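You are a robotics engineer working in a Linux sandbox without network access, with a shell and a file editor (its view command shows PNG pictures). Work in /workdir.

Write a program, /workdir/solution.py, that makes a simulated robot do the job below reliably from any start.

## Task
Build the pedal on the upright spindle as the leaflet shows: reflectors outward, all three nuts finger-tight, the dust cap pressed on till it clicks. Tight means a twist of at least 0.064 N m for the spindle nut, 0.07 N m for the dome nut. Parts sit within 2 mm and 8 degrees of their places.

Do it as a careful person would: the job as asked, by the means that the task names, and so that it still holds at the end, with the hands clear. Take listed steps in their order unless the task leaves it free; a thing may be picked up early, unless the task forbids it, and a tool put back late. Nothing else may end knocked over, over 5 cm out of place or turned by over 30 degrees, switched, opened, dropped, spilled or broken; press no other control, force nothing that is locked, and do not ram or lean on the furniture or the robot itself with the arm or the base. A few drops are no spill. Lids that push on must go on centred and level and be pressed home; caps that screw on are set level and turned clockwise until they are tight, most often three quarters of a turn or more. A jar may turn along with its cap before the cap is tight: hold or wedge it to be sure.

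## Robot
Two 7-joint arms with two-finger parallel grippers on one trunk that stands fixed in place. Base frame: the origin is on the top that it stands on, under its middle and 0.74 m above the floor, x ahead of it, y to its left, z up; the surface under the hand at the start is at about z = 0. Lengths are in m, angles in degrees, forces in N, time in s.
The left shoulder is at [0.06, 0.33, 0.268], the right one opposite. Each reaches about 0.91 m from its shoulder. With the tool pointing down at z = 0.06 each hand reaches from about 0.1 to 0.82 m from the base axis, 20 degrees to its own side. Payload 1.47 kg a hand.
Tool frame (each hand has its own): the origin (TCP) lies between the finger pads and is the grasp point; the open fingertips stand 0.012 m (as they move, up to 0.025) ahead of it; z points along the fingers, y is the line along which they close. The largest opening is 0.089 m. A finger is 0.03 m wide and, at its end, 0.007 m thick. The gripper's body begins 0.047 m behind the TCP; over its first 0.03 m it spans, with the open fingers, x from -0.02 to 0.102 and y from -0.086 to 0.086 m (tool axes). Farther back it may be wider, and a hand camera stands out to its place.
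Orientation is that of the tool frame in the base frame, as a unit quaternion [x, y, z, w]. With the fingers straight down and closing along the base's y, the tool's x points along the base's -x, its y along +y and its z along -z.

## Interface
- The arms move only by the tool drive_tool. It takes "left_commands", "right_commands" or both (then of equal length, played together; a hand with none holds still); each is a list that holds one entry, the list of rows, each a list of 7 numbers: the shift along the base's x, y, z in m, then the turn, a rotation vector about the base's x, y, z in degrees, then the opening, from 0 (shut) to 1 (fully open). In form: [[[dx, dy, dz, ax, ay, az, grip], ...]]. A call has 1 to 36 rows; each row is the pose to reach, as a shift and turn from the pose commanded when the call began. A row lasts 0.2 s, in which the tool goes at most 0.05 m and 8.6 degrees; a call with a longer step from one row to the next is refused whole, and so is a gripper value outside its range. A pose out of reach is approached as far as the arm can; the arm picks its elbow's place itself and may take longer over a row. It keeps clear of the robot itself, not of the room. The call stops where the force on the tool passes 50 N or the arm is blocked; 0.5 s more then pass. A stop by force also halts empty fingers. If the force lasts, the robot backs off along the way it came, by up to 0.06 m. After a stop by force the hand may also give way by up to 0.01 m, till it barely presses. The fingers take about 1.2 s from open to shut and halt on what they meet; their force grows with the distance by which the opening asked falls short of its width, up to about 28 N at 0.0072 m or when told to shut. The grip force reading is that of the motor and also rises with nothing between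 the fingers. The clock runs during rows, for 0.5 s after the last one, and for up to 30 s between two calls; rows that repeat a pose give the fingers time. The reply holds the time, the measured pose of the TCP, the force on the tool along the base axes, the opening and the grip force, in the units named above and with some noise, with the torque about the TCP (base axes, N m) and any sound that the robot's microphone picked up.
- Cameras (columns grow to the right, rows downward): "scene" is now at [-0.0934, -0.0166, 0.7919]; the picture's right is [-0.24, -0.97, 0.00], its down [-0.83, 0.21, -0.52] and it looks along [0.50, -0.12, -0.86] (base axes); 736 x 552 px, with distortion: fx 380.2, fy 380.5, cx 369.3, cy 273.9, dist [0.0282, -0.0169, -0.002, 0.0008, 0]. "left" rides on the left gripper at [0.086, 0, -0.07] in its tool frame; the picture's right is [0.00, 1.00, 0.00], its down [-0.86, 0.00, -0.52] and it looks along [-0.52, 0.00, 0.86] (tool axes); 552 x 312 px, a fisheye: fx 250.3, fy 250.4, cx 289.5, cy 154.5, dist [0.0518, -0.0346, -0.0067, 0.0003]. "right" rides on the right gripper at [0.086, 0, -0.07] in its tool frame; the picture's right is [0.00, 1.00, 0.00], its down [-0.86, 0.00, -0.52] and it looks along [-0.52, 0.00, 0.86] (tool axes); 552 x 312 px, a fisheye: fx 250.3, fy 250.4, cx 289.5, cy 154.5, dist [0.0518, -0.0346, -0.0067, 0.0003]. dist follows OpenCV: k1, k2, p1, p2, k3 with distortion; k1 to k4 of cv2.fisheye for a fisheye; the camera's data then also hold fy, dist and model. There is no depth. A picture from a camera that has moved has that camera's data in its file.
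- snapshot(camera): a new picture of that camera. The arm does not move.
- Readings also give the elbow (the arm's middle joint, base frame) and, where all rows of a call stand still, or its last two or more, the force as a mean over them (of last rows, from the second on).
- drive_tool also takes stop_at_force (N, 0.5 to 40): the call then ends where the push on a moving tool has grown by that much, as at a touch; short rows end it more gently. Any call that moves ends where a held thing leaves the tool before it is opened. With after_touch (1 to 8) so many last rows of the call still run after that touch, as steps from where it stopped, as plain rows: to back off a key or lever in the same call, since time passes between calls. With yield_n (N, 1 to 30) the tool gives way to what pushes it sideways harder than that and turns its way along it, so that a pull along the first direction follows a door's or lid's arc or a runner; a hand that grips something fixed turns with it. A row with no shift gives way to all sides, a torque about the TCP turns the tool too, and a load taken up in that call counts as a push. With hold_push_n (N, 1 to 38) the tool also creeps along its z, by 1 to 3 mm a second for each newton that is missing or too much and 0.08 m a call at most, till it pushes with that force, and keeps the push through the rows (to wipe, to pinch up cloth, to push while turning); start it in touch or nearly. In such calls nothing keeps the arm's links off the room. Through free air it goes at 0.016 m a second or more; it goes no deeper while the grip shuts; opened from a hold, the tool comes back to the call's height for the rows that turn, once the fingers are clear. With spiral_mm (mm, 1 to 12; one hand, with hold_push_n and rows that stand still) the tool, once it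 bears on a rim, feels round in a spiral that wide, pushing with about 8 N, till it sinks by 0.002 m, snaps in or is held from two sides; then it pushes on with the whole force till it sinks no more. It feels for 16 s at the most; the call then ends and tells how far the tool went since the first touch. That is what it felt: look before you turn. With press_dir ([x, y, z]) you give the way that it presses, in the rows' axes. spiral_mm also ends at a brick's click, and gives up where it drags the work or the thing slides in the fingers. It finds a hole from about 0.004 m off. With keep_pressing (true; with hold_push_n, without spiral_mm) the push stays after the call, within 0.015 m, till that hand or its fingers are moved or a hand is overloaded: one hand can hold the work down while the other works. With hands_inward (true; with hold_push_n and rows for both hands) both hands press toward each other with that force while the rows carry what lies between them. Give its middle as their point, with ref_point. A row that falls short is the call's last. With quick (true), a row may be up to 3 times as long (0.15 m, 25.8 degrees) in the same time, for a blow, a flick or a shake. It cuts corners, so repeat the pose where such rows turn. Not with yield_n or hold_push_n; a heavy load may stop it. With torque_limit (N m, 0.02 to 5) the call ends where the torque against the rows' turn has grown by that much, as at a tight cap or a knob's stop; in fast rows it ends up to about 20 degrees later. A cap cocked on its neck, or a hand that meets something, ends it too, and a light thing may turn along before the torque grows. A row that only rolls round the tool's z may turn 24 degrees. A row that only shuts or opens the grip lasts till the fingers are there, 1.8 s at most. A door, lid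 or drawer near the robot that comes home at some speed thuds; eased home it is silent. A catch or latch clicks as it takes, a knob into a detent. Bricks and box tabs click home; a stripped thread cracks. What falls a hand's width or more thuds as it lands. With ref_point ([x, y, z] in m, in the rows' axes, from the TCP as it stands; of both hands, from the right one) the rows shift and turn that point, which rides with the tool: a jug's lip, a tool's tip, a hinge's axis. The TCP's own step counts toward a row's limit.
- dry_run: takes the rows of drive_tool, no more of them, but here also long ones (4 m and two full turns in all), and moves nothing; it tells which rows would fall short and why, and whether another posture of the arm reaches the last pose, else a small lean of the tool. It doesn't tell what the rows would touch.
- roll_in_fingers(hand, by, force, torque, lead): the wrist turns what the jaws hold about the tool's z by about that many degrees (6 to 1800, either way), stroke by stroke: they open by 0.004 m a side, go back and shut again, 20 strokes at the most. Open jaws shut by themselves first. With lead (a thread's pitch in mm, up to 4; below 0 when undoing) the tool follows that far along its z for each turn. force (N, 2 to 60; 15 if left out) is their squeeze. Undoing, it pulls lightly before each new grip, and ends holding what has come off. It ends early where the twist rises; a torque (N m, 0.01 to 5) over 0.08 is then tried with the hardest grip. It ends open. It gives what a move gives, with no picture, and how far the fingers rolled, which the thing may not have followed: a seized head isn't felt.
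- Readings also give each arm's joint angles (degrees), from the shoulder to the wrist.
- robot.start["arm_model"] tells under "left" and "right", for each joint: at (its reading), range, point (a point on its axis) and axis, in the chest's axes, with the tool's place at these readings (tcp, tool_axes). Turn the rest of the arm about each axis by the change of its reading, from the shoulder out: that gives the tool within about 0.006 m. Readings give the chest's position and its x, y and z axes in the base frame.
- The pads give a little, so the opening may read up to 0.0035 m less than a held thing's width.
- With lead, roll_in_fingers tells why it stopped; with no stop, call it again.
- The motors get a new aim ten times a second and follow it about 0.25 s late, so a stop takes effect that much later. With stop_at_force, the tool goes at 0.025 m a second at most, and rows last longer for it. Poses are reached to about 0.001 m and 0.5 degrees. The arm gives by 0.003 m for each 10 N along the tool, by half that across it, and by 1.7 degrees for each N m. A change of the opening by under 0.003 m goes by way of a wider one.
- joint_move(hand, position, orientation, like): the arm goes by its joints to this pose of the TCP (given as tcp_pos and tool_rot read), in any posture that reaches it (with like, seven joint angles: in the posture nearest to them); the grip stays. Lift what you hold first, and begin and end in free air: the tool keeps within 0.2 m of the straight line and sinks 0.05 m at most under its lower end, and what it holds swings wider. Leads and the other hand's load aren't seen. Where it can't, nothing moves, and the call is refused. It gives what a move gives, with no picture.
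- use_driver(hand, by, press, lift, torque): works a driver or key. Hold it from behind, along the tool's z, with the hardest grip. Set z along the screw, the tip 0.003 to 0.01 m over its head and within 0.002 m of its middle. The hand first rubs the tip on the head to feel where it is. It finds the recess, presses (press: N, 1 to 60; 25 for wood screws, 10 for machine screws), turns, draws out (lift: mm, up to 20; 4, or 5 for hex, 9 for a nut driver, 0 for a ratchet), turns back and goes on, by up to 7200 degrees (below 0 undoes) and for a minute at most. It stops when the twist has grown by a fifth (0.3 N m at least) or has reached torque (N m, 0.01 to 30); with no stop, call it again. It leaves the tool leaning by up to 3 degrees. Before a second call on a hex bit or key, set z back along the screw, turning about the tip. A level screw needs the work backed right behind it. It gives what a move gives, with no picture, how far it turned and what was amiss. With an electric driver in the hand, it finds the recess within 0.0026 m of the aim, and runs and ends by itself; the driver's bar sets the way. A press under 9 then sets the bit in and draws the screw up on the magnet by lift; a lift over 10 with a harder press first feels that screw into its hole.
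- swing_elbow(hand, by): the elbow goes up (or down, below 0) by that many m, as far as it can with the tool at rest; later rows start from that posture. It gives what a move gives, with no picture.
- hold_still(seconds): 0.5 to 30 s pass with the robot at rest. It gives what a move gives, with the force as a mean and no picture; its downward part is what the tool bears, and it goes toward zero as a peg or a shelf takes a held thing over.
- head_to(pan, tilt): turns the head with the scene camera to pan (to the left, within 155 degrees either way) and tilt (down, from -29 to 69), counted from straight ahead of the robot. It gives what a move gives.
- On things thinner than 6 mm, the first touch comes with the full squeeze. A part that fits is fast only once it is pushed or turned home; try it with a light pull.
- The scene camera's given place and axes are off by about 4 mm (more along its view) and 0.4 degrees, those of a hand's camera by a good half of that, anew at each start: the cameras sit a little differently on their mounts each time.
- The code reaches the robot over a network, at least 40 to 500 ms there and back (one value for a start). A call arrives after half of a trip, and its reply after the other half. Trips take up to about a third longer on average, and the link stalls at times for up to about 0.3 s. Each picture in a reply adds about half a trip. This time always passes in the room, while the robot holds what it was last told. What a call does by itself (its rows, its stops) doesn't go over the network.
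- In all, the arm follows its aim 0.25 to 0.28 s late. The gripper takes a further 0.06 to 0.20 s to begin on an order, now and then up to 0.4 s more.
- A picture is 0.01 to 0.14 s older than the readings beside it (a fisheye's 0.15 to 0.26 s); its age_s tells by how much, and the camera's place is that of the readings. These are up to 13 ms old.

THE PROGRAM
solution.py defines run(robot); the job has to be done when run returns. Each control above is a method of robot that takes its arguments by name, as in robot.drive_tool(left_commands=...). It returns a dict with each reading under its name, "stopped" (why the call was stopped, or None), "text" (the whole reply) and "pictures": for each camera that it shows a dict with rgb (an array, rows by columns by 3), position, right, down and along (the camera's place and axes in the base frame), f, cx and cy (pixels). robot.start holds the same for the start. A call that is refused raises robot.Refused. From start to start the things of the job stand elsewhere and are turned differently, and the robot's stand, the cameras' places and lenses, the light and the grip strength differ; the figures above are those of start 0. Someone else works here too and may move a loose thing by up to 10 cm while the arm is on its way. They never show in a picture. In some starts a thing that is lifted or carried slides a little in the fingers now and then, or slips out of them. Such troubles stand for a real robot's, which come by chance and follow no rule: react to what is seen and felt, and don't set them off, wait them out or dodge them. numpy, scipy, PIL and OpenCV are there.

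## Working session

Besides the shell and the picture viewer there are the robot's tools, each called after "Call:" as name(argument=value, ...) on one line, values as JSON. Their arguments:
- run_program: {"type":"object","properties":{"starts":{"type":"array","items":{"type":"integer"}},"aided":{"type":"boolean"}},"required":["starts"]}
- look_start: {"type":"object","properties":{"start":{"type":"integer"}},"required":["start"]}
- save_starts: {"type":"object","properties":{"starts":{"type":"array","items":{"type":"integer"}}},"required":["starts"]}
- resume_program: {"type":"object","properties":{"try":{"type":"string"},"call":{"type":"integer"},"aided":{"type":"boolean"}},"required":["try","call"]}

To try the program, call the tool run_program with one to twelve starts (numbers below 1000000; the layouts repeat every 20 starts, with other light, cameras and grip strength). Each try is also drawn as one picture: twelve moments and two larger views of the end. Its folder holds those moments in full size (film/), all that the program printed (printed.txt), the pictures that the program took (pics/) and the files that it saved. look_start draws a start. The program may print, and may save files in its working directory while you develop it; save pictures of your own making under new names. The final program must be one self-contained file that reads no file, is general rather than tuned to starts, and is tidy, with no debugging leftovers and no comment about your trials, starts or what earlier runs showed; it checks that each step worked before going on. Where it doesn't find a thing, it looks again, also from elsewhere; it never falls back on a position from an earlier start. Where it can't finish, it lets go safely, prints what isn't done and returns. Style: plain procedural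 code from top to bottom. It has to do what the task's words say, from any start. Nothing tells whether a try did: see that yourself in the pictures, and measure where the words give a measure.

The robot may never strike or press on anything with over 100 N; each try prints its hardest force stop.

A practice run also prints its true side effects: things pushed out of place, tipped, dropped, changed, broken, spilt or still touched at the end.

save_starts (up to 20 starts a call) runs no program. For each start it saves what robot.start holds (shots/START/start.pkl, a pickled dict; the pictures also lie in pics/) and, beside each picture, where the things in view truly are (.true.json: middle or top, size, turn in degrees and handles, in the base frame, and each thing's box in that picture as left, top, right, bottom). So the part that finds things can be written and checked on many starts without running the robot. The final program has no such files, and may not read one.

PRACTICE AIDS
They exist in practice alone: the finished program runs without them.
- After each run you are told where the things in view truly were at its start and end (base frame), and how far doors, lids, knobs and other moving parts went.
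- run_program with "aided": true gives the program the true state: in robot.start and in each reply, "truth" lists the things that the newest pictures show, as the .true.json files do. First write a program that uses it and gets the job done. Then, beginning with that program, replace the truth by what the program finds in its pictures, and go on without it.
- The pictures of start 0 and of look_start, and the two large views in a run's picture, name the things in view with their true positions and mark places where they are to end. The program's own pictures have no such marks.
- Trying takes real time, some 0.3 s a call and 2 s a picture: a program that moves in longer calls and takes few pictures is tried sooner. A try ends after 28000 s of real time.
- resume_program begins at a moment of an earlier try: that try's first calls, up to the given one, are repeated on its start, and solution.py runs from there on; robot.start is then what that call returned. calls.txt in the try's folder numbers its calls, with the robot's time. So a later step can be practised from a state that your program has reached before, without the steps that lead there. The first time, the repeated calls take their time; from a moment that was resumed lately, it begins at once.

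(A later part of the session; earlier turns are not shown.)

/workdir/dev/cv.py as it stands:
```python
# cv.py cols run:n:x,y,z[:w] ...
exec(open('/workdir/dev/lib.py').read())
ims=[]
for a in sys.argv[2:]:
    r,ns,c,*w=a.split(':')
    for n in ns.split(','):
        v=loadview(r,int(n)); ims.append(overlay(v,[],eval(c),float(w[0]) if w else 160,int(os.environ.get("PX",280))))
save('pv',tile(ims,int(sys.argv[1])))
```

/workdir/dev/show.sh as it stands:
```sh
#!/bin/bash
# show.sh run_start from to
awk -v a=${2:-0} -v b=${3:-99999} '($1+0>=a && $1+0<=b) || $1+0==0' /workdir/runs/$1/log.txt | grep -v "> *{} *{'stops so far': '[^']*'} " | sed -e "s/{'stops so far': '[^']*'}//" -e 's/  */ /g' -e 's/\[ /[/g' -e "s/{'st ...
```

```bash
cd /workdir; cat src/d_find.py
```

```text
# ---------------------------------------------------------------- the parts

# A tone is what sets a part off from the wood, as weights of lightness, warmth and greenness, and the
# lowest and highest that these three can be on the part.
BLACK = (-1.6, 0, 0), (-2.0, -0.3, -0.03), (-0.3, 0.05, 0.03)
GUNMETAL = (-1.6, 0, 0), (-1.0, -0.2, -0.03), (-0.3, 0.3, 0.03)
STEEL = (0, -6, 0), (-0.45, -0.3, -0.035), (0.5, 0.1, 0.02)
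RED_SEAL = (0, 0, -12), (-0.5, -0.1, -0.13), (0.2, 0.3, -0.03)
BRASS = (0, 0, 9), (-0.4, 0.2, 0.04), (0.3, 0.7, 0.2)
AMBER = (0, 2.2, 0), (-0.7, 0.4, -0.03), (0.2, 1.6, 0.2)


def hold(height, depth, width, yaws, offsets=(0,), leans=(0,), ahead=0.0, tip=0.0, fuss=0.3):
    """Ways to grip a resting part: the point of it at height and ahead lies that deep between the pads and off
    their middle by an offset.

    tip is the change of lean that stands a fallen part up; fuss is the cost of each degree off the first lean.
    The hand may be raised by give, and shuts to the opening.
    """
    return SimpleNamespace(height=height, depth=depth, width=width, yaws=yaws, offsets=offsets, leans=leans,
                           ahead=ahead, tip=tip, fuss=fuss, give=depth - 2, opening=0.0)


def any_hold(height, depth, width, yaws):
    return hold(height, depth, width, yaws, (0, -7, 7, -12, 12), (0, -15, 15, -30, 30, 45), fuss=0.07)


def pinch(thickness, width, yaws, leans, ahead=0.0):
    """A light grip with the fingers' corners, for a thin part on the ground: their flat ends would ride up over it."""
    way = hold(thickness, thickness, width, yaws, (-14,), leans, ahead, fuss=0.1)
    way.give, way.opening = 2.0, width - 1.3 * thickness
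    return way


def rest(pose, height, footprint, period, holds, spare_holds=(), holder=None):
    """One way for a part to rest: its pose on the ground, and the height and size of the section that is looked for.

    period is the turn after which it looks the same (0 if round). holds are for fitting it or standing it up,
    spare_holds only for moving it to a free place. holder is the height of its foot on its own holder.
    """
    spare_holds = [*spare_holds, *(any_hold(way.height, way.depth, way.width, way.yaws) for way in holds[:1])]
    return SimpleNamespace(pose=pose, height=height, footprint=footprint, period=period, holds=holds,
                           spare_holds=spare_holds, holder=holder)


def lying(length, height, roll=0.0, slope=0.0):
    """On its side, with its top toward x."""
    return shift(z=height) @ turn(y=90 + slope) @ shift(z=-length / 2) @ turn(z=roll)


def on_edge(thickness, height, width, roll=0.0):
    """A ring or nut that stands on its rim."""
    return rest(lying(thickness, height / 2, roll), height / 2, (10, 10), 180,
                [hold(height / 2, 4, width, ACROSS, (-11,), tip=42)])


def kind(name, shape, tone, usual_match, rests, count=1):
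    return SimpleNamespace(name=name, shape=shape, tone=tone, usual_match=usual_match, rests=rests, count=count)


UPRIGHT = np.eye(4)
ALL_ROUND, ON_FLATS, ACROSS, ALONG = range(0, 360, 15), range(0, 360, 60), (0, 180), (90, 270)
SLIGHT_LEANS, LEANS = (0, -12, 12), (0, -15, 15)
KINDS = {entry.name: entry for entry in [
    kind("end plate", END_PLATE, STEEL, 0.8, [
        rest(UPRIGHT, 2.5, (86, 29), 180, [hold(2.5, 7.5, 29, ACROSS, leans=(0, 15, 25)), pinch(2.5, 29, ACROSS, (10,))],
             [pinch(2.5, 29, ACROSS, (10, 20, 30), ahead) for ahead in (-25, 0, 25)], holder=18),
        rest(shift(0, 1.25, 14.5) @ turn(x=90), 20, (86, 6), 180, [])]),
    kind("barrel", BARREL, STEEL, 0.55, [
        rest(UPRIGHT, 10.5, (86, 29), 180, [hold(68, 17, 21, ACROSS)]),
        rest(lying(83.5, 12.7, 90, 3.1), 19, (83, 21), 360,
             [hold(12, 7, 63, (0,), (-8,), (50, 45, 55), ahead=12, tip=-93.1),
              hold(12, 7, 63, (180,), (8,), (-38,), ahead=-12, tip=93.1)], [any_hold(12, 6, 21, ACROSS)]),
        rest(lying(83.5, 37.2, 0, 9.3), 38, (83, 21), 360,
             [hold(35, 14, 21, (0,), leans=(50, 45, 55), ahead=14, tip=-99.3),
              hold(35, 14, 21, (180,), leans=(-42,), ahead=-14, tip=99.3)])]),
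    kind("tread", TREAD, BLACK, 0.55, [
        rest(UPRIGHT, 45, (24, 24), 360, [hold(52, 11, 24, ACROSS, leans=LEANS)], [any_hold(52, 11, 24, ALONG)]),
        rest(lying(62, 12), 14, (62, 24), 180, [hold(15, 10, 24, ACROSS, (-3,), (50, 45, 55), ahead=18, tip=-90)],
             [any_hold(15, 10, 62, ALONG)])], count=2),
    kind("dust cap", DUST_CAP, BLACK, 0.75, [
        rest(UPRIGHT, 10, (22, 22), 0, [hold(13, 6.5, 25, ALL_ROUND, leans=LEANS)]),
        rest(lying(19.5, 12.5), 12, (21, 21), 360, [hold(12.5, 6, 25, (0,), (-6,), (48,), tip=-75),
                                                    hold(12.5, 6, 25, (180,), (-6,), (-20,), tip=72)]),
        rest(CAP_UPSIDE_DOWN, 10, (22, 22), 0, [hold(11, 6, 25, ALL_ROUND, (-6,), (-15,), tip=65)])]),
    kind("reflector", REFLECTOR, AMBER, 0.42, [
        rest(UPRIGHT, 40, (6, 16), 180, [hold(54, 7, 3, ALONG)], holder=10),
        rest(lying(61, 1.5), 3, (61, 16), 180, [hold(1.5, 8, 16, ACROSS, (-8,), (45, 38, 52, 32), 22)],
             [pinch(3, 16, ACROSS, (10, 20, 30, 45), ahead) for ahead in (0, -20, 20)], holder=LEDGE_TOP),
        rest(lying(61, 8, 90), 10, (61, 6), 180, [hold(12, 6, 3, ACROSS, (-8,), (45,), 24)])], count=2),
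    kind("small bearing", SMALL_BEARING, RED_SEAL, 0.45, [
        rest(UPRIGHT, 5, (14, 14), 0, [hold(5, 6, 16, ALL_ROUND, leans=SLIGHT_LEANS)], holder=22),
        on_edge(5, 16, 16)]),
    kind("large bearing", LARGE_BEARING, RED_SEAL, 0.37, [
        rest(UPRIGHT, 6, (19, 19), 0, [hold(6, 7.5, 22, ALL_ROUND, leans=SLIGHT_LEANS)], holder=22),
        on_edge(6, 22, 22)]),
    kind("washer", WASHER, BRASS, 0.52, [
        rest(UPRIGHT, 2, (13, 13), 0, [hold(1.8, 6, 15, ALL_ROUND, leans=SLIGHT_LEANS),
                                       pinch(1.8, 15, ALL_ROUND, (30, 20))], holder=22)]),
    kind("spindle nut", SPINDLE_NUT, GUNMETAL, 0.53, [
        rest(UPRIGHT, 5, (13, 13), 60, [hold(6, 5, 13, ON_FLATS)], [any_hold(6, 4, 14, ALL_ROUND)], holder=22),
        on_edge(6.5, 13, 15, 30)]),
    kind("dome nut", DOME_NUT, STEEL, 0.32, [
        rest(UPRIGHT, 8, (10, 10), 60, [hold(6, 3.5, 11, range(30, 360, 60))], [any_hold(8.8, 6.3, 12, ALL_ROUND)]),
        rest(lying(13, 5.5), 7, (10, 10), 360, [hold(6, 3.5, 12.7, (0,), (-12,), (55,), tip=-63),
                                                    hold(6, 4, 12.7, (180,), (-12,), tip=58)],
             [any_hold(6, 3.5, 12.7, ACROSS)])], count=2)]}

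# parts are those found on the table; built are those on the spindle, whose seats are in the frame of the pedal.
# mistakes are finds that a closer look did not bear out.
room = SimpleNamespace(stand=None, pedal=None, leaflets=[], holders=[], parts=[], built=[], mistakes=[], boards=None,
                       clutter=None, first_views=None)


# ---------------------------------------------------------------- finding things

MAP_STEP = 2.0
MAP_LEVELS = np.array([3, 9, 19, 26, 50])
SURE = 0.8


def leaflet_solids():
    return [planes for pose in room.leaflets for planes in solids_at(LEAFLET, pose)]


def colour_map(views, low, high, z, step=MAP_STEP):
    """The colour that the views agree on at each spot of a level plane, and the number of views that see the spot.

    The tints are the middle ones; the lightness is one of the lightest, so that tall dark things don't smear.
    """
    spots = np.float32(plane(low, high, step, z))
    coarse = spots[::4, ::4]
    colours, seen = [], []
    for view in views:
        pixels = project(view, spots)
        blocked = hidden_by(leaflet_solids(), coarse.reshape(-1, 3), eye(view)).reshape(coarse.shape[:2])
        blocked = np.kron(blocked, np.ones((4, 4), bool))[:spots.shape[0], :spots.shape[1]]
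        seen.append((sample(view.open_sight, pixels) > 0.99) & ~blocked)
        colours.append(np.where(seen[-1][..., None], sample(view.colour, pixels), np.inf))
    count = np.sum(seen, 0)
    ranks = np.round((count[..., None] - 1).clip(0) * [0.85, 0.5, 0.5]).astype(int)
    agreed = np.take_along_axis(np.sort(colours, 0), ranks[None], 0)[0]
    return np.where(count[..., None] > 0, agreed, 0).astype(np.float32), count


def is_wood(colour):
    return (colour[..., 0] > -0.6) & (colour[..., 1] > -0.05) & (colour[..., 1] < 0.45) & (np.abs(colour[..., 2]) < 0.04)


def is_blue(colour):
    return colour[..., 1] < -0.35


def mean_over(image, mask):
    return cv2.filter2D(image, -1, np.float32(mask / mask.sum()))


def turned_axes(reach, step, angle):
    """Coordinates along and across a direction, on a square of cells."""
    x, y = np.mgrid[-int(reach / step):int(reach / step) + 1, -int(reach / step):int(reach / step) + 1] * step
    cosine, sine, _ = heading(angle)
    return x * cosine + y * sine, y * cosine - x * sine


def peaks(responses, spacing, least, most):
    """The best responses of a stack that lie apart: the value, cell and layer of each."""
    best, found = np.max(responses, 0), []
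    while len(found) < most and best.max() > least:
        cell = np.array(np.unravel_index(best.argmax(), best.shape))
        found.append((best.max(), cell, np.argmax([layer[tuple(cell)] for layer in responses])))
        best[tuple(map(slice, (cell - spacing).clip(0), cell + spacing + 1))] = 0
    return found


def likely_spots(colour, usable, tone, footprint, most):
    """Places and turns at which a rectangle has the tone and stands out on all sides from the wood or the stand."""
    length, width = footprint
    weights, lowest, highest = map(np.float32, tone)
    colour = np.where(is_blue(colour)[..., None], np.float32(0), colour)
    strength = np.maximum(colour @ weights, 0.3 * colour @ weights)
    in_tone = np.exp(-np.maximum(lowest - colour, colour - highest).clip(0) @ np.float32([5, 12, 60]))
    ground = np.float32(is_wood(colour))
    turns = np.arange(0, 180, 10) if length != width else [0]
    responses = []
    for angle in turns:
        along, across = turned_axes(np.hypot(length, width) / 2 + 9, MAP_STEP, angle)
        beyond_end, beyond_side = np.abs(along) - length / 2, np.abs(across) - width / 2
        outside = np.maximum(beyond_end, beyond_side)
        band = (outside > 2) & (outside < 8)
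        sides = [band & (beyond_end >= beyond_side) & (along * sign > 0) for sign in (-1, 1)]
        sides += [band & (beyond_end < beyond_side) & (across * sign > 0) for sign in (-1, 1)]
        around = [mean_over(strength, side) for side in sides]
        contrast = mean_over(strength, outside < 0) - (np.max(around, 0) + np.mean(around, 0)) / 2
        responses.append(np.tanh(2 * contrast) * mean_over(in_tone, outside < 0) * (0.15 + mean_over(ground, band)) * usable)
    return [(score, cell * MAP_STEP, turns[layer])
            for score, cell, layer in peaks(responses, max(4, int(0.7 * width / MAP_STEP)), 0.08, most)]


def nearest_views(views, point, count):
    """The nearest views that have the point in open sight."""
    point = np.array([point], float)
    showing = [view for view in views if sample(view.open_sight, project(view, point))[0] > 0.99
               and not hidden_by(leaflet_solids(), point, eye(view))[0]]
    return sorted(showing, key=lambda view: np.linalg.norm(eye(view) - point))[:count]


def level_moves(reach, step):
    return plane((-reach, -reach), (reach + 0.1, reach + 0.1), step, 0).reshape(-1, 3)


def best_match(views, shape, poses, moves, blockers=()):
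    scores = [edge_match(views, shape, pose, moves, blockers) for pose in poses]
    which, move = np.unravel_index(np.argmax(scores), np.shape(scores))
    return scores[which][move], shift(*moves[move]) @ poses[which]


def find_stand(views, low, high):
    """The blue plate with a spindle on it, or None."""
    colour, count = colour_map(views, low, high, STAND_TOP)
    blue = np.float32(is_blue(colour) & (count > 1))
    turns = np.arange(-90, 90, 5)
    responses = []
    for angle in turns:
        along, across = turned_axes(70, MAP_STEP, angle)
        outside = np.maximum(np.abs(along) - 35, np.abs(across) - 45)
        responses.append(mean_over(blue, outside < 0) - mean_over(blue, (outside > 0) & (outside < 8)))
    found = []
    for _, cell, layer in peaks(responses, 25, 0.3, 3):
        spot = shift(*(low + cell * MAP_STEP))
        found.append(best_match(nearest_views(views, spot[:3, 3], 8), STAND,
                                [spot @ turn(z=turns[layer] + more) for more in (-8, -4, 0, 4, 8)], level_moves(12, 1.5)))
    score, pose = max(found, key=lambda entry: entry[0], default=(0, None))
    return pose if score > 0.13 else None


def move_camera(views, error):
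    camera.offset = camera.offset + error
    for view in views:
        view.pose = shift(*-error) @ view.pose


def calibrate(views, stand):
    """Fits the errors of the camera's given place along with the stand, whose heights are known; returns its pose."""
    terms = np.vstack([np.c_[np.eye(3)[:, :2], view.tool[:3, :3]] for view in views])
    steady = np.linalg.lstsq(terms, np.concatenate([(view.pose - view.tool)[:3, 3] for view in views]), None)[0]
    move_camera(views, np.array([*steady[:2], 0]))
    for shape, reaches in ((STAND, (6, 4, 3, 2)), (STAND_DETAIL, (2, 1.5, 1.2))):
        mount, before = camera.mount, stand

        def placed(x, y, z, yaw, *error):
            camera.mount = mount @ shift(*error[:3]) @ turn(*error[3:])
            return shift(x, y, z) @ before @ turn(z=yaw)

        stand = fit(views, shape, placed, [9, 9, 1, 5, 4, 4, 4, 0.5, 0.5, 0.5], reaches)
    move_camera(views, UP * stand[2, 3])
    for view in views:
        develop(view)
    return shift(z=-stand[2, 3]) @ stand


def find_leaflets(views, low, high):
    """The leaning cards, by the long straight edge where their paper meets the table."""
    step = 4.0
    spots = np.float32(plane(low, high, step, 0))
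    count, white = 0.01, 0.004
    for view in views:
        pixels = project(view, spots)
        colour = sample(view.colour, pixels)
        from_front = (sample(view.open_sight, pixels) > 0.99) & (eye(view)[0] < spots[..., 0] + 150)
        count, white = count + from_front, white + (from_front & (colour[..., 1] < -0.05) & (colour[..., 0] > -0.4))
    paper = np.float32(white / count)
    turns = np.arange(-30, 31, 2)
    responses = []
    for angle in turns:
        behind, along = turned_axes(240, step, angle)
        within, beside = np.abs(along) < 210, (np.abs(along) > 210) & (np.abs(along) < 234)
        responses.append(mean_over(paper, within & (behind > 0) & (behind < 16))
                         - mean_over(paper, within & (behind < 0) & (behind > -16))
                         - 0.3 * mean_over(paper, beside & (behind > 0) & (behind < 16)))
    poses = []
    for contrast, cell, layer in peaks(responses, np.array([40, 75]), 0.35, 6):
        rough = shift(*(low + cell * step)) @ turn(z=turns[layer])
        _, rough = best_match(views, LEAFLET, [rough], plane((-4, -110), (5, 111), 2, 0).reshape(-1, 3) @ rough[:3, :3].T)
        pose = fit(views, LEAFLET, lambda x, y, yaw: rough @ shift(x, y) @ turn(z=yaw), [20, 20, 5], (6, 4, 2))
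        if contrast + edge_match(views, LEAFLET, pose)[0] > 0.85:
            poses.append(pose)
    return poses


def refit(views, shape, pose, blockers=(), reaches=(2.5, 1.5, 1.2), rise=0.01, lean=0.01):
    """The pose slid and turned on its ground to fit the pictures best; rise and lean tell how far it may do these."""
    middle = apply(pose, shape.corners.mean(0))
    return fit(views, shape, lambda x, y, z, *spin: shift(x, y, z) @ about(middle, turn(*spin)) @ pose,
               [5, 5, rise, lean, lean, 15], reaches, blockers)


def height_of(sort):
    return sort.shape.corners[:, 2].max()


def size_of(sort):
    return np.ptp(sort.shape.corners, axis=0).max()


def middle_of(part):
    return apply(part.pose, (part.kind.shape.corners.min(0) + part.kind.shape.corners.max(0)) / 2)


def grounds_at(spot, way):
    """The heights on which a part may rest there."""
    on_stand = np.all(np.abs(apply(inverse(room.stand), [*spot, 0])[:2]) < (42, 52))
    return ([STAND_TOP, 0.0] if on_stand else [0.0, BOARD_TOP]) + ([way.holder] if way.holder else [])


def right_way_round(views, pose, blockers=()):
    """The quarter turn of a tread's pose at which the slot in its upper end fits best."""
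    flips = [pose @ turn(z=yaw) for yaw in (0, 90, 180, 270)]
    best = best_match(views, TREAD_END, flips, level_moves(1.2, 0.6), blockers)[1]
    return refit(views, TREAD, best, blockers, (1.5, 1.2))


def mouth_darkness(views, pose):
    """How much darker than its side and the table a cap looks at its open end; a middling value if no view faces that."""
    shades = []
    for view in nearest_views(views, pose[:3, 3], 6):
        toward = apply(inverse(pose), eye(view)) - 10 * UP
        if toward[2] < -0.3 * np.linalg.norm(toward):
            mouth = np.vstack([ring(diameter, 0) for diameter in (5, 9, 12, 15, 17)])
            side = [12.5 * heading(bearing(toward) + angle) + z * UP for angle in range(-50, 51, 10) for z in (5, 8, 11, 14)]
            mouth, side = (sample(view.colour, project(view, apply(pose, points)))[:, 0] for points in (mouth, side))
            shades.append(np.median(side) / 2 - np.percentile(mouth, 20))
    return np.median(shades) if shades else 0.83 - 0.21 * abs(pose[2, 2])


def turn_cap_if_reversed(views, cap, expected):
    """A cap's outline is much the same end for end; its hollow tells, and else the way in which it was expected to lie."""
    other = cap.pose @ CAP_UPSIDE_DOWN
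    if mouth_darkness(views, other) - mouth_darkness(views, cap.pose) > 0.08 * cap.pose[:2, 2] @ expected[:2, 2]:
        cap.rest = min(cap.kind.rests, key=lambda way: abs(way.pose[2, 2] - other[2, 2]))
        cap.pose = refit(views, DUST_CAP, other)


def match_of(views, sort, pose):
    """How well a part at the pose fits the views, about 1 where it is right."""
    return edge_match(views, sort.shape, pose)[0] / sort.usual_match


def examine(views, sort, way, spot, angle, reach=5, slides=(0,)):
    """The part of that sort, resting that way, that fits best near the spot.

    A long one lies near the angle, and may have moved along it by one of the slides.
    """
    views = nearest_views(views, [*spot, (way.holder or 0) + way.height], 7)
    turns = np.arange(0, 90 if way.period == 360 and sort.shape is TREAD else max(way.period, 1), 15)
    moves = level_moves(reach, reach / 4)
    if way.footprint[0] > 50:
        turns = np.add.outer(np.arange(0, way.period, 180), angle + np.array([-8, 0, 8])).ravel()
        moves = np.vstack([moves + slide * heading(angle) for slide in slides])
    rough = [best_match(views, sort.shape, [shift(*spot, ground) @ turn(z=yaw) @ way.pose for yaw in turns], moves)
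             for ground in grounds_at(spot, way)]
    least = max(0.2 * sort.usual_match, 0.6 * max(match for match, _ in rough))
    poses = [refit(views, sort.shape, pose) for match, pose in rough if match > least] or [rough[0][1]]
    match, pose = best_match(views, sort.shape, poses, np.zeros((1, 3)))
    if way.period == 360 and sort.shape is TREAD and match > least:
        pose = right_way_round(views, pose)
    return SimpleNamespace(kind=sort, rest=way, pose=pose, match=match_of(views, sort, pose))


def examine_freely(views, sort, spot, guesses=()):
    """A list of the part that fits best near the spot at any height and lean, as where it has fallen on other things.

    Its match is marked down, since so free a fit flatters it.
    """
    def fitted(way, start):
        pose = refit(views, sort.shape, start, (), (8, 6, 4, 3, 2, 1.5, 1.2), 10, 20)
        return SimpleNamespace(kind=sort, rest=way, pose=pose, match=0.8 * match_of(views, sort, pose))

    low, high = spot - 100, spot + 100
    near = np.linalg.norm(plane(low, high, MAP_STEP, 0)[..., :2] - spot, axis=-1) < 10 + 0.5 * size_of(sort)
    maps = {level: colour_map(views, low, high, level) for level in range(3, 50, 9)}
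    found = [fitted(guess.rest, guess.pose) for guess in guesses]
    for way in sort.rests:
        starts = [(tone, shift(*low + place, level - way.height) @ turn(z=angle))
                  for level, (colour, count) in maps.items() if level > way.height - 6
                  for tone, place, angle in likely_spots(colour, (count > 1) * near, sort.tone, way.footprint, 2)]
        turns = np.arange(0, max(way.period, 1), 180 if way.footprint[0] > 50 else 45)
        found += [fitted(way, ground @ turn(z=yaw) @ way.pose)
                  for (_, ground), yaw in product(sorted(starts, key=lambda start: -start[0])[:4], turns)]
    for rough in sorted(found, key=lambda part: -part.match)[:2]:
        found += [fitted(rough.rest, shift(z=z) @ rough.pose) for z in (-5, 5)]
    return sorted(found, key=lambda part: -part.match)[:1]


def changes_between(views, earlier, low, high):
    """Marks the spots of an area round which the views differ from earlier ones taken from the same places."""
    spots = np.float32(plane(low, high, MAP_STEP, STAND_TOP))
    total, count = 0.0, 0.1
    for pair in zip(views, earlier):
        pixels = [project(view, spots) for view in pair]
        now, before = (sample(cv2.GaussianBlur(view.colour, (0, 0), 1), at) for view, at in zip(pair, pixels))
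        seen = np.prod([sample(view.open_sight, at) for view, at in zip(pair, pixels)], 0) > 0.99
        total, count = total + seen * np.minimum(np.abs(now - before) @ np.float32([1, 2, 5]), 0.4), count + seen
    return widened(np.float32(total / count > 0.2), 14)


def stand_rims(low, high):
    """Marks the spots of an area on the stand's bolts and along its edges, whose colour is like that of steel."""
    spots = plane(low, high, MAP_STEP, 0)
    near = np.linalg.norm(spots - room.stand[:3, 3], axis=-1) < 70
    local = apply(inverse(room.stand), spots[near])
    near[near] = (np.abs(distance_to(STAND.solids, local + 3 * UP)) < 2) | (distance_to(STAND_DETAIL.solids, local + 8 * UP) < 2)
    return near


def proposals(views, sort, way, low, high, maps, within):
    """Where parts may rest that way within an area, the likeliest first; maps keeps the area's colour maps."""
    spots = []
    grounds = (0, STAND_TOP, BOARD_TOP, way.holder or 0)
    for level in {MAP_LEVELS[np.abs(MAP_LEVELS - ground - way.height).argmin()] for ground in grounds}:
        if level not in maps:
            maps[level] = colour_map(views, low, high, level)
            maps[level][0][stand_rims(low, high)] = 0
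        colour, count = maps[level]
        spots += [(tone, low + spot, angle)
                  for tone, spot, angle in likely_spots(colour, (count > 1) * within, sort.tone, way.footprint, 20)]
    return sorted(spots, key=lambda entry: -entry[0])[:12 + 12 * sort.count]


def is_taken(point, parts):
    """Whether the point lies on one of the parts, on a leaflet, on the stand's fittings or on what is built."""
    things = [(part.kind.shape, part.pose) for part in parts] + [(STAND_DETAIL, room.stand)] + built_things()
    solids = [planes for thing in things for planes in solids_at(*thing)] + leaflet_solids()
    return distance_to(solids, np.array([point]))[0] < 3.5


def is_false(part):
    """Whether a find is some other known thing, or one that has been mistaken for such a part before."""
    section = apply(part.pose @ inverse(part.rest.pose), UP * part.rest.height)
    holders = [planes for shape, pose, _ in room.holders for planes in solids_at(shape, pose)]
    inside_holder = middle_of(part)[2] < 18 and distance_to(holders, np.array([[*section[:2], BOARD_TOP]]))[0] < 0.5
    return (inside_holder or is_taken(middle_of(part), room.parts) or is_taken(section, room.parts)
            or any(other.kind is part.kind and other.rest is part.rest and other.match < SURE
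                   and np.linalg.norm(middle_of(other) - middle_of(part)) < 5 for other in room.mistakes))


def built_things():
    return [(part.kind.shape, room.pedal @ part.seat) for part in room.built]


def count_missing(sort):
    return max(0, sort.count - sum(part.kind is sort for part in room.parts + room.built))


def odd_finds(views, rough_finds):
    """Free fits near the likeliest of the rough finds."""
    spots, found = [], []
    for rough in sorted(rough_finds, key=lambda part: -part.tone):
        middle = middle_of(rough)
        if len(spots) < 6 and all(np.linalg.norm(middle[:2] - spot) > 0.5 * size_of(rough.kind) for spot in spots):
            spots.append(middle[:2])
            for part in examine_freely(nearest_views(views, middle, 5), rough.kind, middle[:2]):
                part.tone = rough.tone
                found.append(part)
    return found


def find_parts(views, low, high, sorts, within=1):
    """Adds the missing parts of these sorts that the views show within an area, or its marked spots, to the room's list."""
    maps = {}
    for sort in sorts:
        missing = count_missing(sort)
        found, sure = [], []
        for way in sort.rests:
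            for tone, spot, angle in proposals(views, sort, way, low, high, maps, within) if len(sure) < missing else ():
                if len(sure) >= missing and tone < 0.9 * min(part.tone for part in sure):
                    break
                if not is_taken([*spot, (way.holder or 0) + way.height], room.parts + sure):
                    part = examine(views, sort, way, spot, angle)
                    part.tone = tone
                    found.append(part)
                    sure += [part] if part.match > SURE and not is_false(part) else []
        if len(sure) < missing and size_of(sort) > 15:
            found += odd_finds(views, [part for part in found if not is_false(part)])
        for part in sorted(found, key=lambda part: -part.match * part.tone):
            if missing and part.match > 0.5 and not is_false(part):
                room.parts.append(part)
                missing -= 1
```

```bash
cd /workdir; export OMP_NUM_THREADS=1 OPENBLAS_NUM_THREADS=1; grep -m1 "end plate 227" runs/045_start124/log.txt | cut -c1-600; PX=260 python3 dev/cv.py 5 045_start124:129,130,131,132,133,134,135,136,137,138,139,140,141,157,164:320,-135,10:90
```

```text
 109.4  end plate 227 -340 1.02 ; barrel 420 -196 1.13 ; tread 251 -179 0.97 ; tread 470 -416 0.93 ; dust cap 172 -103 1.09 ; reflector 283 -369 1.01 ; reflector 279 -305 1.01 ; small bearing 285 -58 1.18 ; large bearing 285 8 0.94 ; washer 345 9 1.08 ; spindle nut 345 -58 0.96 ; dome nut 319 -122 0.81 ; dome nut 187 -174 0.81 L
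```

View /workdir/pics/pv.png

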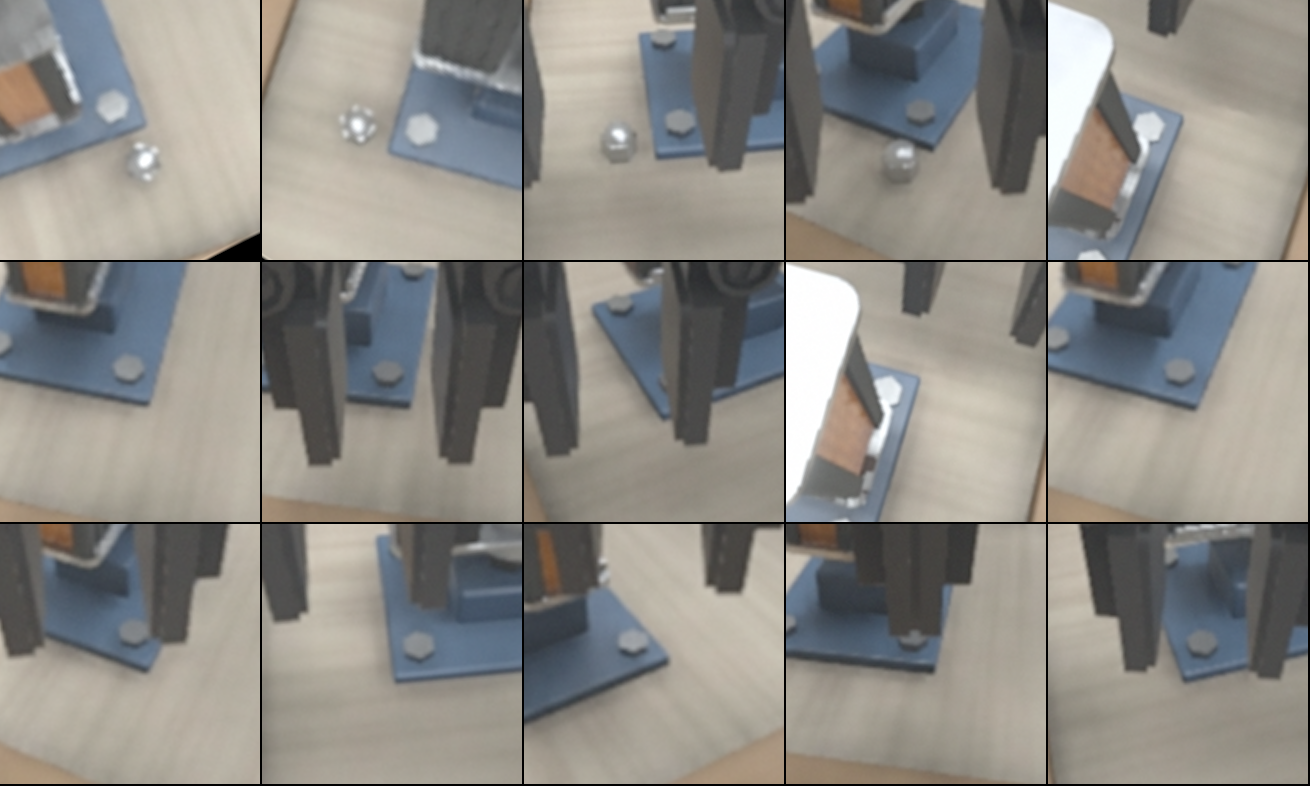

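```bash
cd /workdir; grep -n "not where it was\|missed the" runs/04[15]*/log.txt | grep TROUBLE | cut -c1-150; dev/show.sh 045_start138 0 99999 170 | grep -B6 -A12 "TROUBLE" | head -70
```

```text
runs/041_start105/log.txt:373:1527.9    TROUBLE the dome nut is not where it was
runs/045_start124/log.txt:240:1409.9    TROUBLE the dome nut is not where it was
runs/045_start124/log.txt:244:1435.3    TROUBLE the dome nut is not where it was
runs/045_start124/log.txt:297:1806.6    TROUBLE the fingers missed the dome nut
runs/045_start134/log.txt:170:1138.5    TROUBLE the fingers missed the dome nut
runs/045_start138/log.txt:169:1218.1    TROUBLE the dome nut is not where it was
runs/045_start138/log.txt:174:1243.4    TROUBLE the dome nut is not where it was
runs/045_start138/log.txt:218:1620.3    TROUBLE the dome nut is not where it was
1189.0 seat view 143 end plate THERE pedal 93.6 [-0.5 0.7] match 0.84 tone 1.66 raised -0.9 turned -0.7 off [-0.1 0.3] 
1189.0 fit_dome_nut
1199.6 > swing_elbow {'by': 0.3} z 117.2 side [0.4 -0.4] F [-0.9, 0.4, -0.2] T [0.04, -0.03, 0.0] gap 37.4 
1209.1 close dome nut views 145 n 3 [401.8 -375.1 6.5] yaw 16 tilt 0 match 0.91 
1209.1 grip None
1209.1 grip yaw -104 lean -15 point [0. 0. 18.6] roll -76 clear [6, 6]
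1218.1 TROUBLE the dome nut is not where it was
1218.1 PRINT Trying again: the dome nut is not where it was.
1234.4 close dome nut views 149 n 3 [416.2 -399.8 45.6] yaw -117 L tilt 60 match 0.56 
1234.4 grip None
1234.4 grip yaw -109 lean -15 point [-12. 0. 21.4] roll -78 clear [4, 1]
1243.4 TROUBLE the dome nut is not where it was
1243.4 PRINT Trying again: the dome nut is not where it was.
1261.7 close dome nut views 153 n 0 NOT THERE [416.2 -399.8 45.6] yaw -117 L tilt 60 match 0.56 
1261.7 search
1312.5 close dome nut views 161 n 3 [357.2 -404.7 6.5] yaw 33 tilt 0 match 1.17 
1312.5 grip None
1312.5 grip yaw -72 lean -15 point [-7. 0. 18.6] roll -113 clear [6, 5]
1325.4 > f2 row 8 z 28.4 side [-0.1 0.5] F [0.9, 1.3, -0.1] T [0.03, 0.01, 0.0] gap 21.1 
1327.6 shut gap 11.2 z 29.3 27.8
1331.1 held view 165 0.35 d [-0.1 -0.1 -0.1] rot [0. -0. -0.1] foot [357.3 -405.2 26.1] 
1331.1 picked gap 11.2 lean [0. -0.] foot [357.3 -405.2 26.1] 
1331.1 put_down 0.0
1338.3 held view 166 0.36 d [-0.1 0. -0.1] rot [0. -0. -0.] foot [409.8 -65.4 22.7] 
--
1588.8 fit_dome_nut
1608.0 close dome nut views 176 n 3 [205.1 -417.7 16.5] yaw 44 tilt 0 match 0.74 
1608.0 grip None
1608.0 grip yaw -151 lean -15 point [0. 0. 18.6] roll -23 clear [6, 6]
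1610.5 ELBOW [-0.1259, -0.5361, 0.3669] [38.8, -76.4, -55.4, 168.8, -53.3, 98.1, 0.8] [0.2091, -0.4161, 0.1113]
1618.2 > swing_elbow {'by': 0.3} z 111.3 side [-0.1 0.2] F [0.3, -0.4, 0.2] T [-0.01, -0.02, -0.01] gap 20.8 
1620.3 TROUBLE the dome nut is not where it was
1620.3 PRINT Trying again: the dome nut is not where it was.
1624.4 > swing_elbow {'by': 0.3} z 81.9 side [0.7 -0.3] F [-0.1, -0.6, -0.2] T [0.03, 0.03, 0.0] gap 20.8 
1637.7 close dome nut views 180 n 3 [203. -419.9 6.5] yaw 33 tilt 0 match 1.12 
1637.7 grip None
1637.7 grip yaw -162 lean -15 point [-7. 0. 18.6] roll -18 clear [6, 6]
1646.5 > swing_elbow {'by': 0.3} z 112.0 side [0.3 -0.1] F [0.1, 0.5, 0.4] T [-0.01, -0.01, 0.02] gap 20.8 
1655.9 > f2 row 8 z 28.3 side [0.3 0.1] F [0.6, -0.4, 0.2] T [-0.02, 0.0, -0.04] gap 20.8 
1657.9 shut gap 12.6 z 28.3 28.1
1661.1 held view 184 0.32 d [-0.1 0. -0. ] rot [-0. -0. 0.] foot [202.2 -420.2 18.7] 
1661.1 picked gap 12.6 lean [-0. 0.] foot [202.2 -420.2 18.7] 
1661.1 put_down 0.0
1667.9 held view 185 0.44 d [-0.2 0.1 -0.2] rot [-0. -0. 0.1] foot [176.9 -131.2 23.9] 
```

```bash
cd /workdir; sed -n 1,330p src/g_build.py
```

```text
# ---------------------------------------------------------------- the pedal

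TUBE_TOP, ROD_TOP, TREAD_LENGTH, SLOT_MIDDLE, FLANGE_LIP = 119.5, 117.5, 62.0, 8.45, 2.6
SEAT_HEIGHTS = {"large bearing": 36.0, "barrel": 36.0, "small bearing": 115.5, "washer": 120.7, "spindle nut": 122.6,
                "tread": 46.5, "reflector": 46.5, "end plate": 108.5, "dome nut": 111.0, "dust cap": 116.0}
SEAT_RADII = {"tread": ROD_RADIUS, "dome nut": ROD_RADIUS, "reflector": ROD_RADIUS + SLOT_MIDDLE}
CARRY_HEIGHT = SPINDLE_TOP + 22
NUT_TORQUE = 0.12
SEATED = 1.4
# For pushing a part down: the fingers' opening and yaws, how far outward of the part's middle they press, and the force.
PUSHES = {"small bearing": (10.5, ACROSS, 0, 8), "washer": (10.5, ACROSS, 0, 5), "tread": (8, ACROSS, 0, 10),
          "reflector": (0, ALONG, 3.5, 8), "end plate": (26, ALONG, 0, 10), "dome nut": (0, ALONG, 0, 3),
          "dust cap": (0, ACROSS, 0, 20)}


def seat_of(name, side=0):
    """Where a part belongs in the pedal's frame, whose x runs along the flange."""
    return turn(z=180 * side) @ shift(SEAT_RADII.get(name, 0.0), 0, SEAT_HEIGHTS[name])


def upright(pose):
    return shift(*pose[:3, 3]) @ turn(z=bearing(pose[:3, 0]))


def see_pedal(views, parts):
    """Measures, by these of its parts, how the pedal has turned on the spindle and how it leans in its play."""
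    large = [(part.kind.shape, part.seat) for part in parts if part.kind.name in ("barrel", "tread", "end plate")]
    if not large:
        return
    shape, centred = joined(large), shift(*room.stand[:3, 3]) @ turn(z=bearing(room.pedal[:3, 0]))
    for turns in (np.arange(-6, 7, 2), np.arange(-90, 90, 3)):
        match, pose = best_match(views, shape, [centred @ turn(z=more) for more in turns], level_moves(1, 1))
        if match > 0.3:
            break
    room.pedal = fit(views, shape, lambda x, y, *lean: shift(x, y) @ about(centred[:3, 3] + 40 * UP, turn(*lean)) @ pose,
                     [0.3, 0.3, 0.5, 0.5, 5], (3, 2, 1.5, 1.2))


def tone_shown(views, sort, pose):
    """How strongly the sort's tone shows at the pose, in the view that shows it best."""
    points = apply(pose, [sort.shape.edges[:, 0] * [scale, scale, 1] for scale in np.arange(0.5, 1, 0.1)])
    return max(np.percentile(sample(view.colour, project(view, points)) @ sort.tone[0], 92) for view in views)


def feel_seat(part):
    """Like see_seat, by the height at which the fingertips meet something."""
    part.raised = push_down(part)
    part.pose = room.pedal @ part.seat @ shift(z=part.raised)
    return part.raised > -2.4


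def see_seat(part, count=2):
    """Looks for a part at its seat or stuck above it; notes its pose, and how far it is raised and turned."""
    sort = part.kind
    views = views_of(apply(room.pedal @ part.seat, UP * height_of(sort)), count, 50)
    others = [other for other in room.built if other is not part]
    see_pedal(views, others + [part])
    if sort.shape is DOME_NUT:
        return feel_seat(part)
    place = room.pedal @ part.seat
    blockers = solids_at(STAND_DETAIL, room.stand) + [planes for other in others
                                                      for planes in solids_at(other.kind.shape, room.pedal @ other.seat)]
    turns = np.arange(-40, 41, 10) if sort.rests[0].period in (60, 360) else [0]
    raises = np.outer(np.arange(-0.5, min(SPINDLE_TOP + 1 - part.seat[2, 3], 72), 0.5), UP)
    rough = best_match(views, sort.shape, [place @ turn(z=yaw) for yaw in turns], raises, blockers)[1]
    part.pose = refit(views, sort.shape, rough, blockers, rise=1)
    if sort.shape is TREAD:
        part.pose = right_way_round(views, part.pose, blockers)
    part.raised, part.turned = part.pose[2, 3] - place[2, 3], bearing((inverse(place) @ part.pose)[:3, 0])
    part.match = edge_match(views, sort.shape, part.pose, blockers=blockers)[0] / sort.usual_match
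    return part.match > 0.5 and tone_shown(views, sort, part.pose) > 0.8


def measure_anew(part):
    """Looks at a built part again, but keeps what was known of it if the views are poor."""
    known = room.pedal, part.pose
    if not see_seat(part, 3) or abs(part.turned) > 45:
        room.pedal, part.pose = known


# ---------------------------------------------------------------- putting a part on

def foot_of_held():
    return (measured() @ arm.held.in_hand)[:3, 3]


def holding_at(point, yaw):
    """The hand's pose that has the held part upright with its foot at the point."""
    return shift(*point) @ turn(z=yaw) @ inverse(arm.held.in_hand)


def carry_over(place, yaws):
    """Brings the held part over a place, turned there by the handiest of the yaws; returns its bearing."""
    outward = (place[:3, 3] - room.stand[:3, 3]) * [1, 1, 0]
    options = []
    for yaw in bearing(place[:3, 0]) + np.array(yaws):
        pose = holding_at([*place[:2, 3], CARRY_HEIGHT], yaw)
        options.append(SimpleNamespace(pose=pose, yaw=yaw, then=[], cost=pose[:3, 2] @ outward / 3))
    best = safest(obstacles(), options, lambda option: gap(), 1)
    if best is None:
        raise Trouble(f"the hand can't bring the {arm.held.kind.name} to its place")
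    travel(best.pose)
    see_held(look())
    return best.yaw


def come_over(entry, yaw):
    go(holding_at(entry + 8 * UP, yaw), 10)
    see_held(look())
    go(holding_at(entry + 4 * UP, yaw), 4)


def note_hanging_lower(by):
    arm.held.in_hand = shift(*-by * measured()[2, :3]) @ arm.held.in_hand


def find_way_in(entry, yaw, depth=3.0, force=2.0, twists=(0,), tries=35):
    """Sets the held part's foot lightly on spots ever farther round the entry, till it sinks in by that depth."""
    drift, last_level = np.zeros(3), 0.0
    for attempt in range(tries):
        spot = entry + heading(137.5 * attempt) * 0.22 * np.sqrt(attempt)
        above = holding_at(spot - drift + 1.6 * UP, yaw + twists[attempt % len(twists)])
        drive([shift(z=above[2, 3] - arm.aim[2, 3]) @ arm.aim, above])
        if attempt % 8 == 7:
            see_held(look())
        feel_down(depth + 3 + 0.3 * force, force, 0.4)
        miss = foot_of_held() - spot
        if miss[2] < -depth:
            return
        drift += 0.3 * miss * [1, 1, 0] - 0.1 * drift
        early, last_level = min(last_level, miss[2]), miss[2]
        if early > 1.2:
            # Two early touches running show that the part hangs lower than it seemed to.
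            note_hanging_lower(early)
            last_level = 0.0
    raise NoWayIn(f"the {arm.held.kind.name} finds no way on")


def gauge_on(tip, yaw):
    """Touches a rod's tip with the held part's foot, too far aside to go on, to feel how low the part hangs."""
    go(holding_at(tip + 4 * UP + 3.5 * arm.aim[:3, 1], yaw))
    if not feel_down(8, 2.5, 0.4):
        raise NoWayIn(f"the {arm.held.kind.name} meets no rod")
    note_hanging_lower(foot_of_held()[2] - tip[2])


def enter(place, yaws, base=None, gauged=False, **options):
    """Brings the held part in at the entry whose pose place() gives; returns its bearing.

    If it finds no way in, the built part that is its base is measured anew.
    """
    for _ in range(4):
        entry, yaw = place()[:3, 3], carry_over(place(), yaws)
        come_over(entry, yaw)
        with suppress(NoWayIn):
            if gauged:
                gauge_on(entry, yaw)
            find_way_in(entry, yaw, **options)
            return yaw
        rise(20, 4)
        if base:
            measure_anew(base)
    raise NoWayIn(f"the {arm.held.kind.name} finds no way on")


def side_force():
    drive([arm.aim] * 3)
    return np.array(arm.reading["right_mean force"]) * [1, 1, 0]


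def slide_down(end):
    """Lowers the held part till its foot is at end; where it catches, it feels round in a spiral for the way on."""
    middle, caught = foot_of_held(), 0
    for _ in range(50):
        left = foot_of_held()[2] - end
        if left < 1:
            return
        if feel_down(left - 4, 5, 3) if left > 7 and not caught else feel_down(min(left + 0.3, 7), 5, 0.6):
            foot = foot_of_held()
            caught += 1
            if foot[2] < end + (8 if caught > 12 else 2):
                return
            middle = middle + 0.1 * side_force()
            way = middle + 0.45 * np.sqrt((caught - 1) % 12) * heading(137.5 * caught) - foot
            drive([shift(z=1.5) @ arm.aim, shift(*way[:2], 1.5) @ arm.aim])
        elif caught:
            middle, caught = foot_of_held(), 0
    raise Trouble(f"the {arm.held.kind.name} sticks on its way down")


def foot_over_fingertips():
    return foot_of_held()[2] - apply(measured(), [(x, 0, tip_length(gap())) for x in (-16, 16)])[:, 2].min()


def slide_fingers_to(level):
    """Lowers the held part till the fingertips are at that level."""
    slide_down(level + foot_over_fingertips())


def leave_on():
    """Lets go, and lifts the hand clear of the pedal."""
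    let_go()
    lowest = apply(arm.aim, hand_points(round(arm.opening)))[:, 2].min()
    rise(max(5.0, SPINDLE_TOP + 22 - lowest), 10)


def thread_on_spindle(sort, yaws, force):
    """Fetches a part and brings it onto the spindle's tip; returns its bearing."""
    fetch(sort)
    room_below = SPINDLE_TOP - TUBE_TOP - foot_over_fingertips()
    yaw = enter(lambda: room.stand @ shift(z=SPINDLE_TOP) @ turn(z=90), yaws, depth=np.clip(room_below - 2.5, 1.3, 3),
                force=force)
    go(holding_at([*room.stand[:2, 3], foot_of_held()[2]], yaw))
    return yaw


# ---------------------------------------------------------------- working on what is on

def lower_to(pose, opening):
    """Comes down on a pose with the fingers at that opening; tells whether they touched something."""
    set_opening(opening)
    start = shift(z=max(0.0, SPINDLE_TOP + 22 + tip_length(opening) - pose[2, 3])) @ pose
    travel(hover(obstacles(), start, opening))
    return feel_down(arm.aim[2, 3] - pose[2, 3], 4, 2)


def push_down(part, force=None):
    """Presses on a part with the fingertips on both sides of what it slides on; returns how far it is over its seat."""
    opening, yaws, outward, usual_force = PUSHES[part.kind.name]
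    top = apply(room.pedal @ part.seat, [outward, 0, height_of(part.kind)])
    poses = [hand_pose(top + UP * tip_length(opening), bearing(room.pedal[:3, 0]) + yaw) for yaw in yaws]
    lower_to(min(poses, key=wrist_cost), opening)
    press(force or usual_force, 10)
    raised = measured()[2, 3] - tip_length(opening) - top[2]
    ease_off(SPINDLE_TOP + 30 - top[2])
    return raised


def push_home(part):
    if push_down(part) > SEATED:
        raise Trouble(f"the {part.kind.name} doesn't go down to its seat")


def take_hold(sort, pose):
    """Grips a part that is on the spindle or on a rod."""
    resting = SimpleNamespace(pose=upright(pose), rest=sort.rests[0])
    grip = min(grips_for(resting, resting.rest.holds[:1]), key=lambda grip: grip.cost + wrist_cost(grip.pose))
    if lower_to(grip.pose, grip.width + FINGER_ROOM):
        raise Trouble(f"a finger met something beside the {sort.name}")
    set_opening(0)


def turn_by(sort, pose, angle):
    take_hold(sort, pose)
    go(about(pose[:3, 3], turn(z=angle)) @ arm.aim)
    leave_on()


def shake_barrel(pose):
    """Leads the barrel round in its play, so that it and its bearings drop into each other, and leaves it centred."""
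    take_hold(KINDS["barrel"], pose)
    centred = shift(*(room.stand[:3, 3] - apply(pose, UP * 68))[:2]) @ arm.aim
    drive([shift(*heading(angle) * min(0.9, (900 - angle) / 300)) @ centred for angle in range(0, 901, 45)])
    leave_on()


# ---------------------------------------------------------------- the steps

def fit_large_bearing(part):
    """It slides the last of its way, which is too long for the fingers."""
    thread_on_spindle(part.kind, ALL_ROUND, 4)
    slide_down(68)
    leave_on()


def mend_large_bearing(part):
    """Nothing: the barrel takes it along to its seat."""


def fit_barrel(part):
    yaw = thread_on_spindle(part.kind, ACROSS, 3)
    slide_down(part.seat[2, 3])
    settle(holding_at([*room.stand[:2, 3], foot_of_held()[2] + 0.3], yaw), apply(arm.held.in_hand, UP * 30), 0.3)
    room.pedal = shift(*room.stand[:3, 3]) @ turn(z=yaw)
    leave_on()


def mend_barrel(part):
    shake_barrel(part.pose)


def fit_small_bearing(part):
    thread_on_spindle(part.kind, ALL_ROUND, 5)
    slide_fingers_to(TUBE_TOP + 0.5)
    leave_on()
    mend_small_bearing(part)


def mend_small_bearing(part):
    for _ in range(4):
        if push_down(part) < SEATED:
            return
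        shake_barrel(room.pedal @ seat_of("barrel"))
    raise Trouble("the small bearing doesn't go into the barrel")


def fit_washer(part):
    thread_on_spindle(part.kind, ALL_ROUND, 2)
    slide_fingers_to(TUBE_TOP + 1.5)
    leave_on()


def fit_spindle_nut(part):
    fetch(part.kind)
    entry = apply(room.stand, UP * SPINDLE_TOP)
    come_over(entry, carry_over(room.stand, ALL_ROUND))
    feel_down(7, 2.5, 0.4)
    for _ in range(8):
        miss = (entry - foot_of_held()) * [1, 1, 0]
        if np.linalg.norm(miss) < 0.7:
            break
        drive([shift(z=2) @ arm.aim, shift(*0.5 * miss + 2 * UP) @ arm.aim])
        feel_down(5, 2.5, 0.4)
    too_high = measured()[2, 3] - tip_length(gap()) - foot_of_held()[2] - 1
    if too_high > 1:
        arm.held = None
        drive([arm.aim] + [shift(z=-too_high) @ arm.aim] * 3, [gap() + 4] * 3 + [0])
    tighten_spindle_nut()
```

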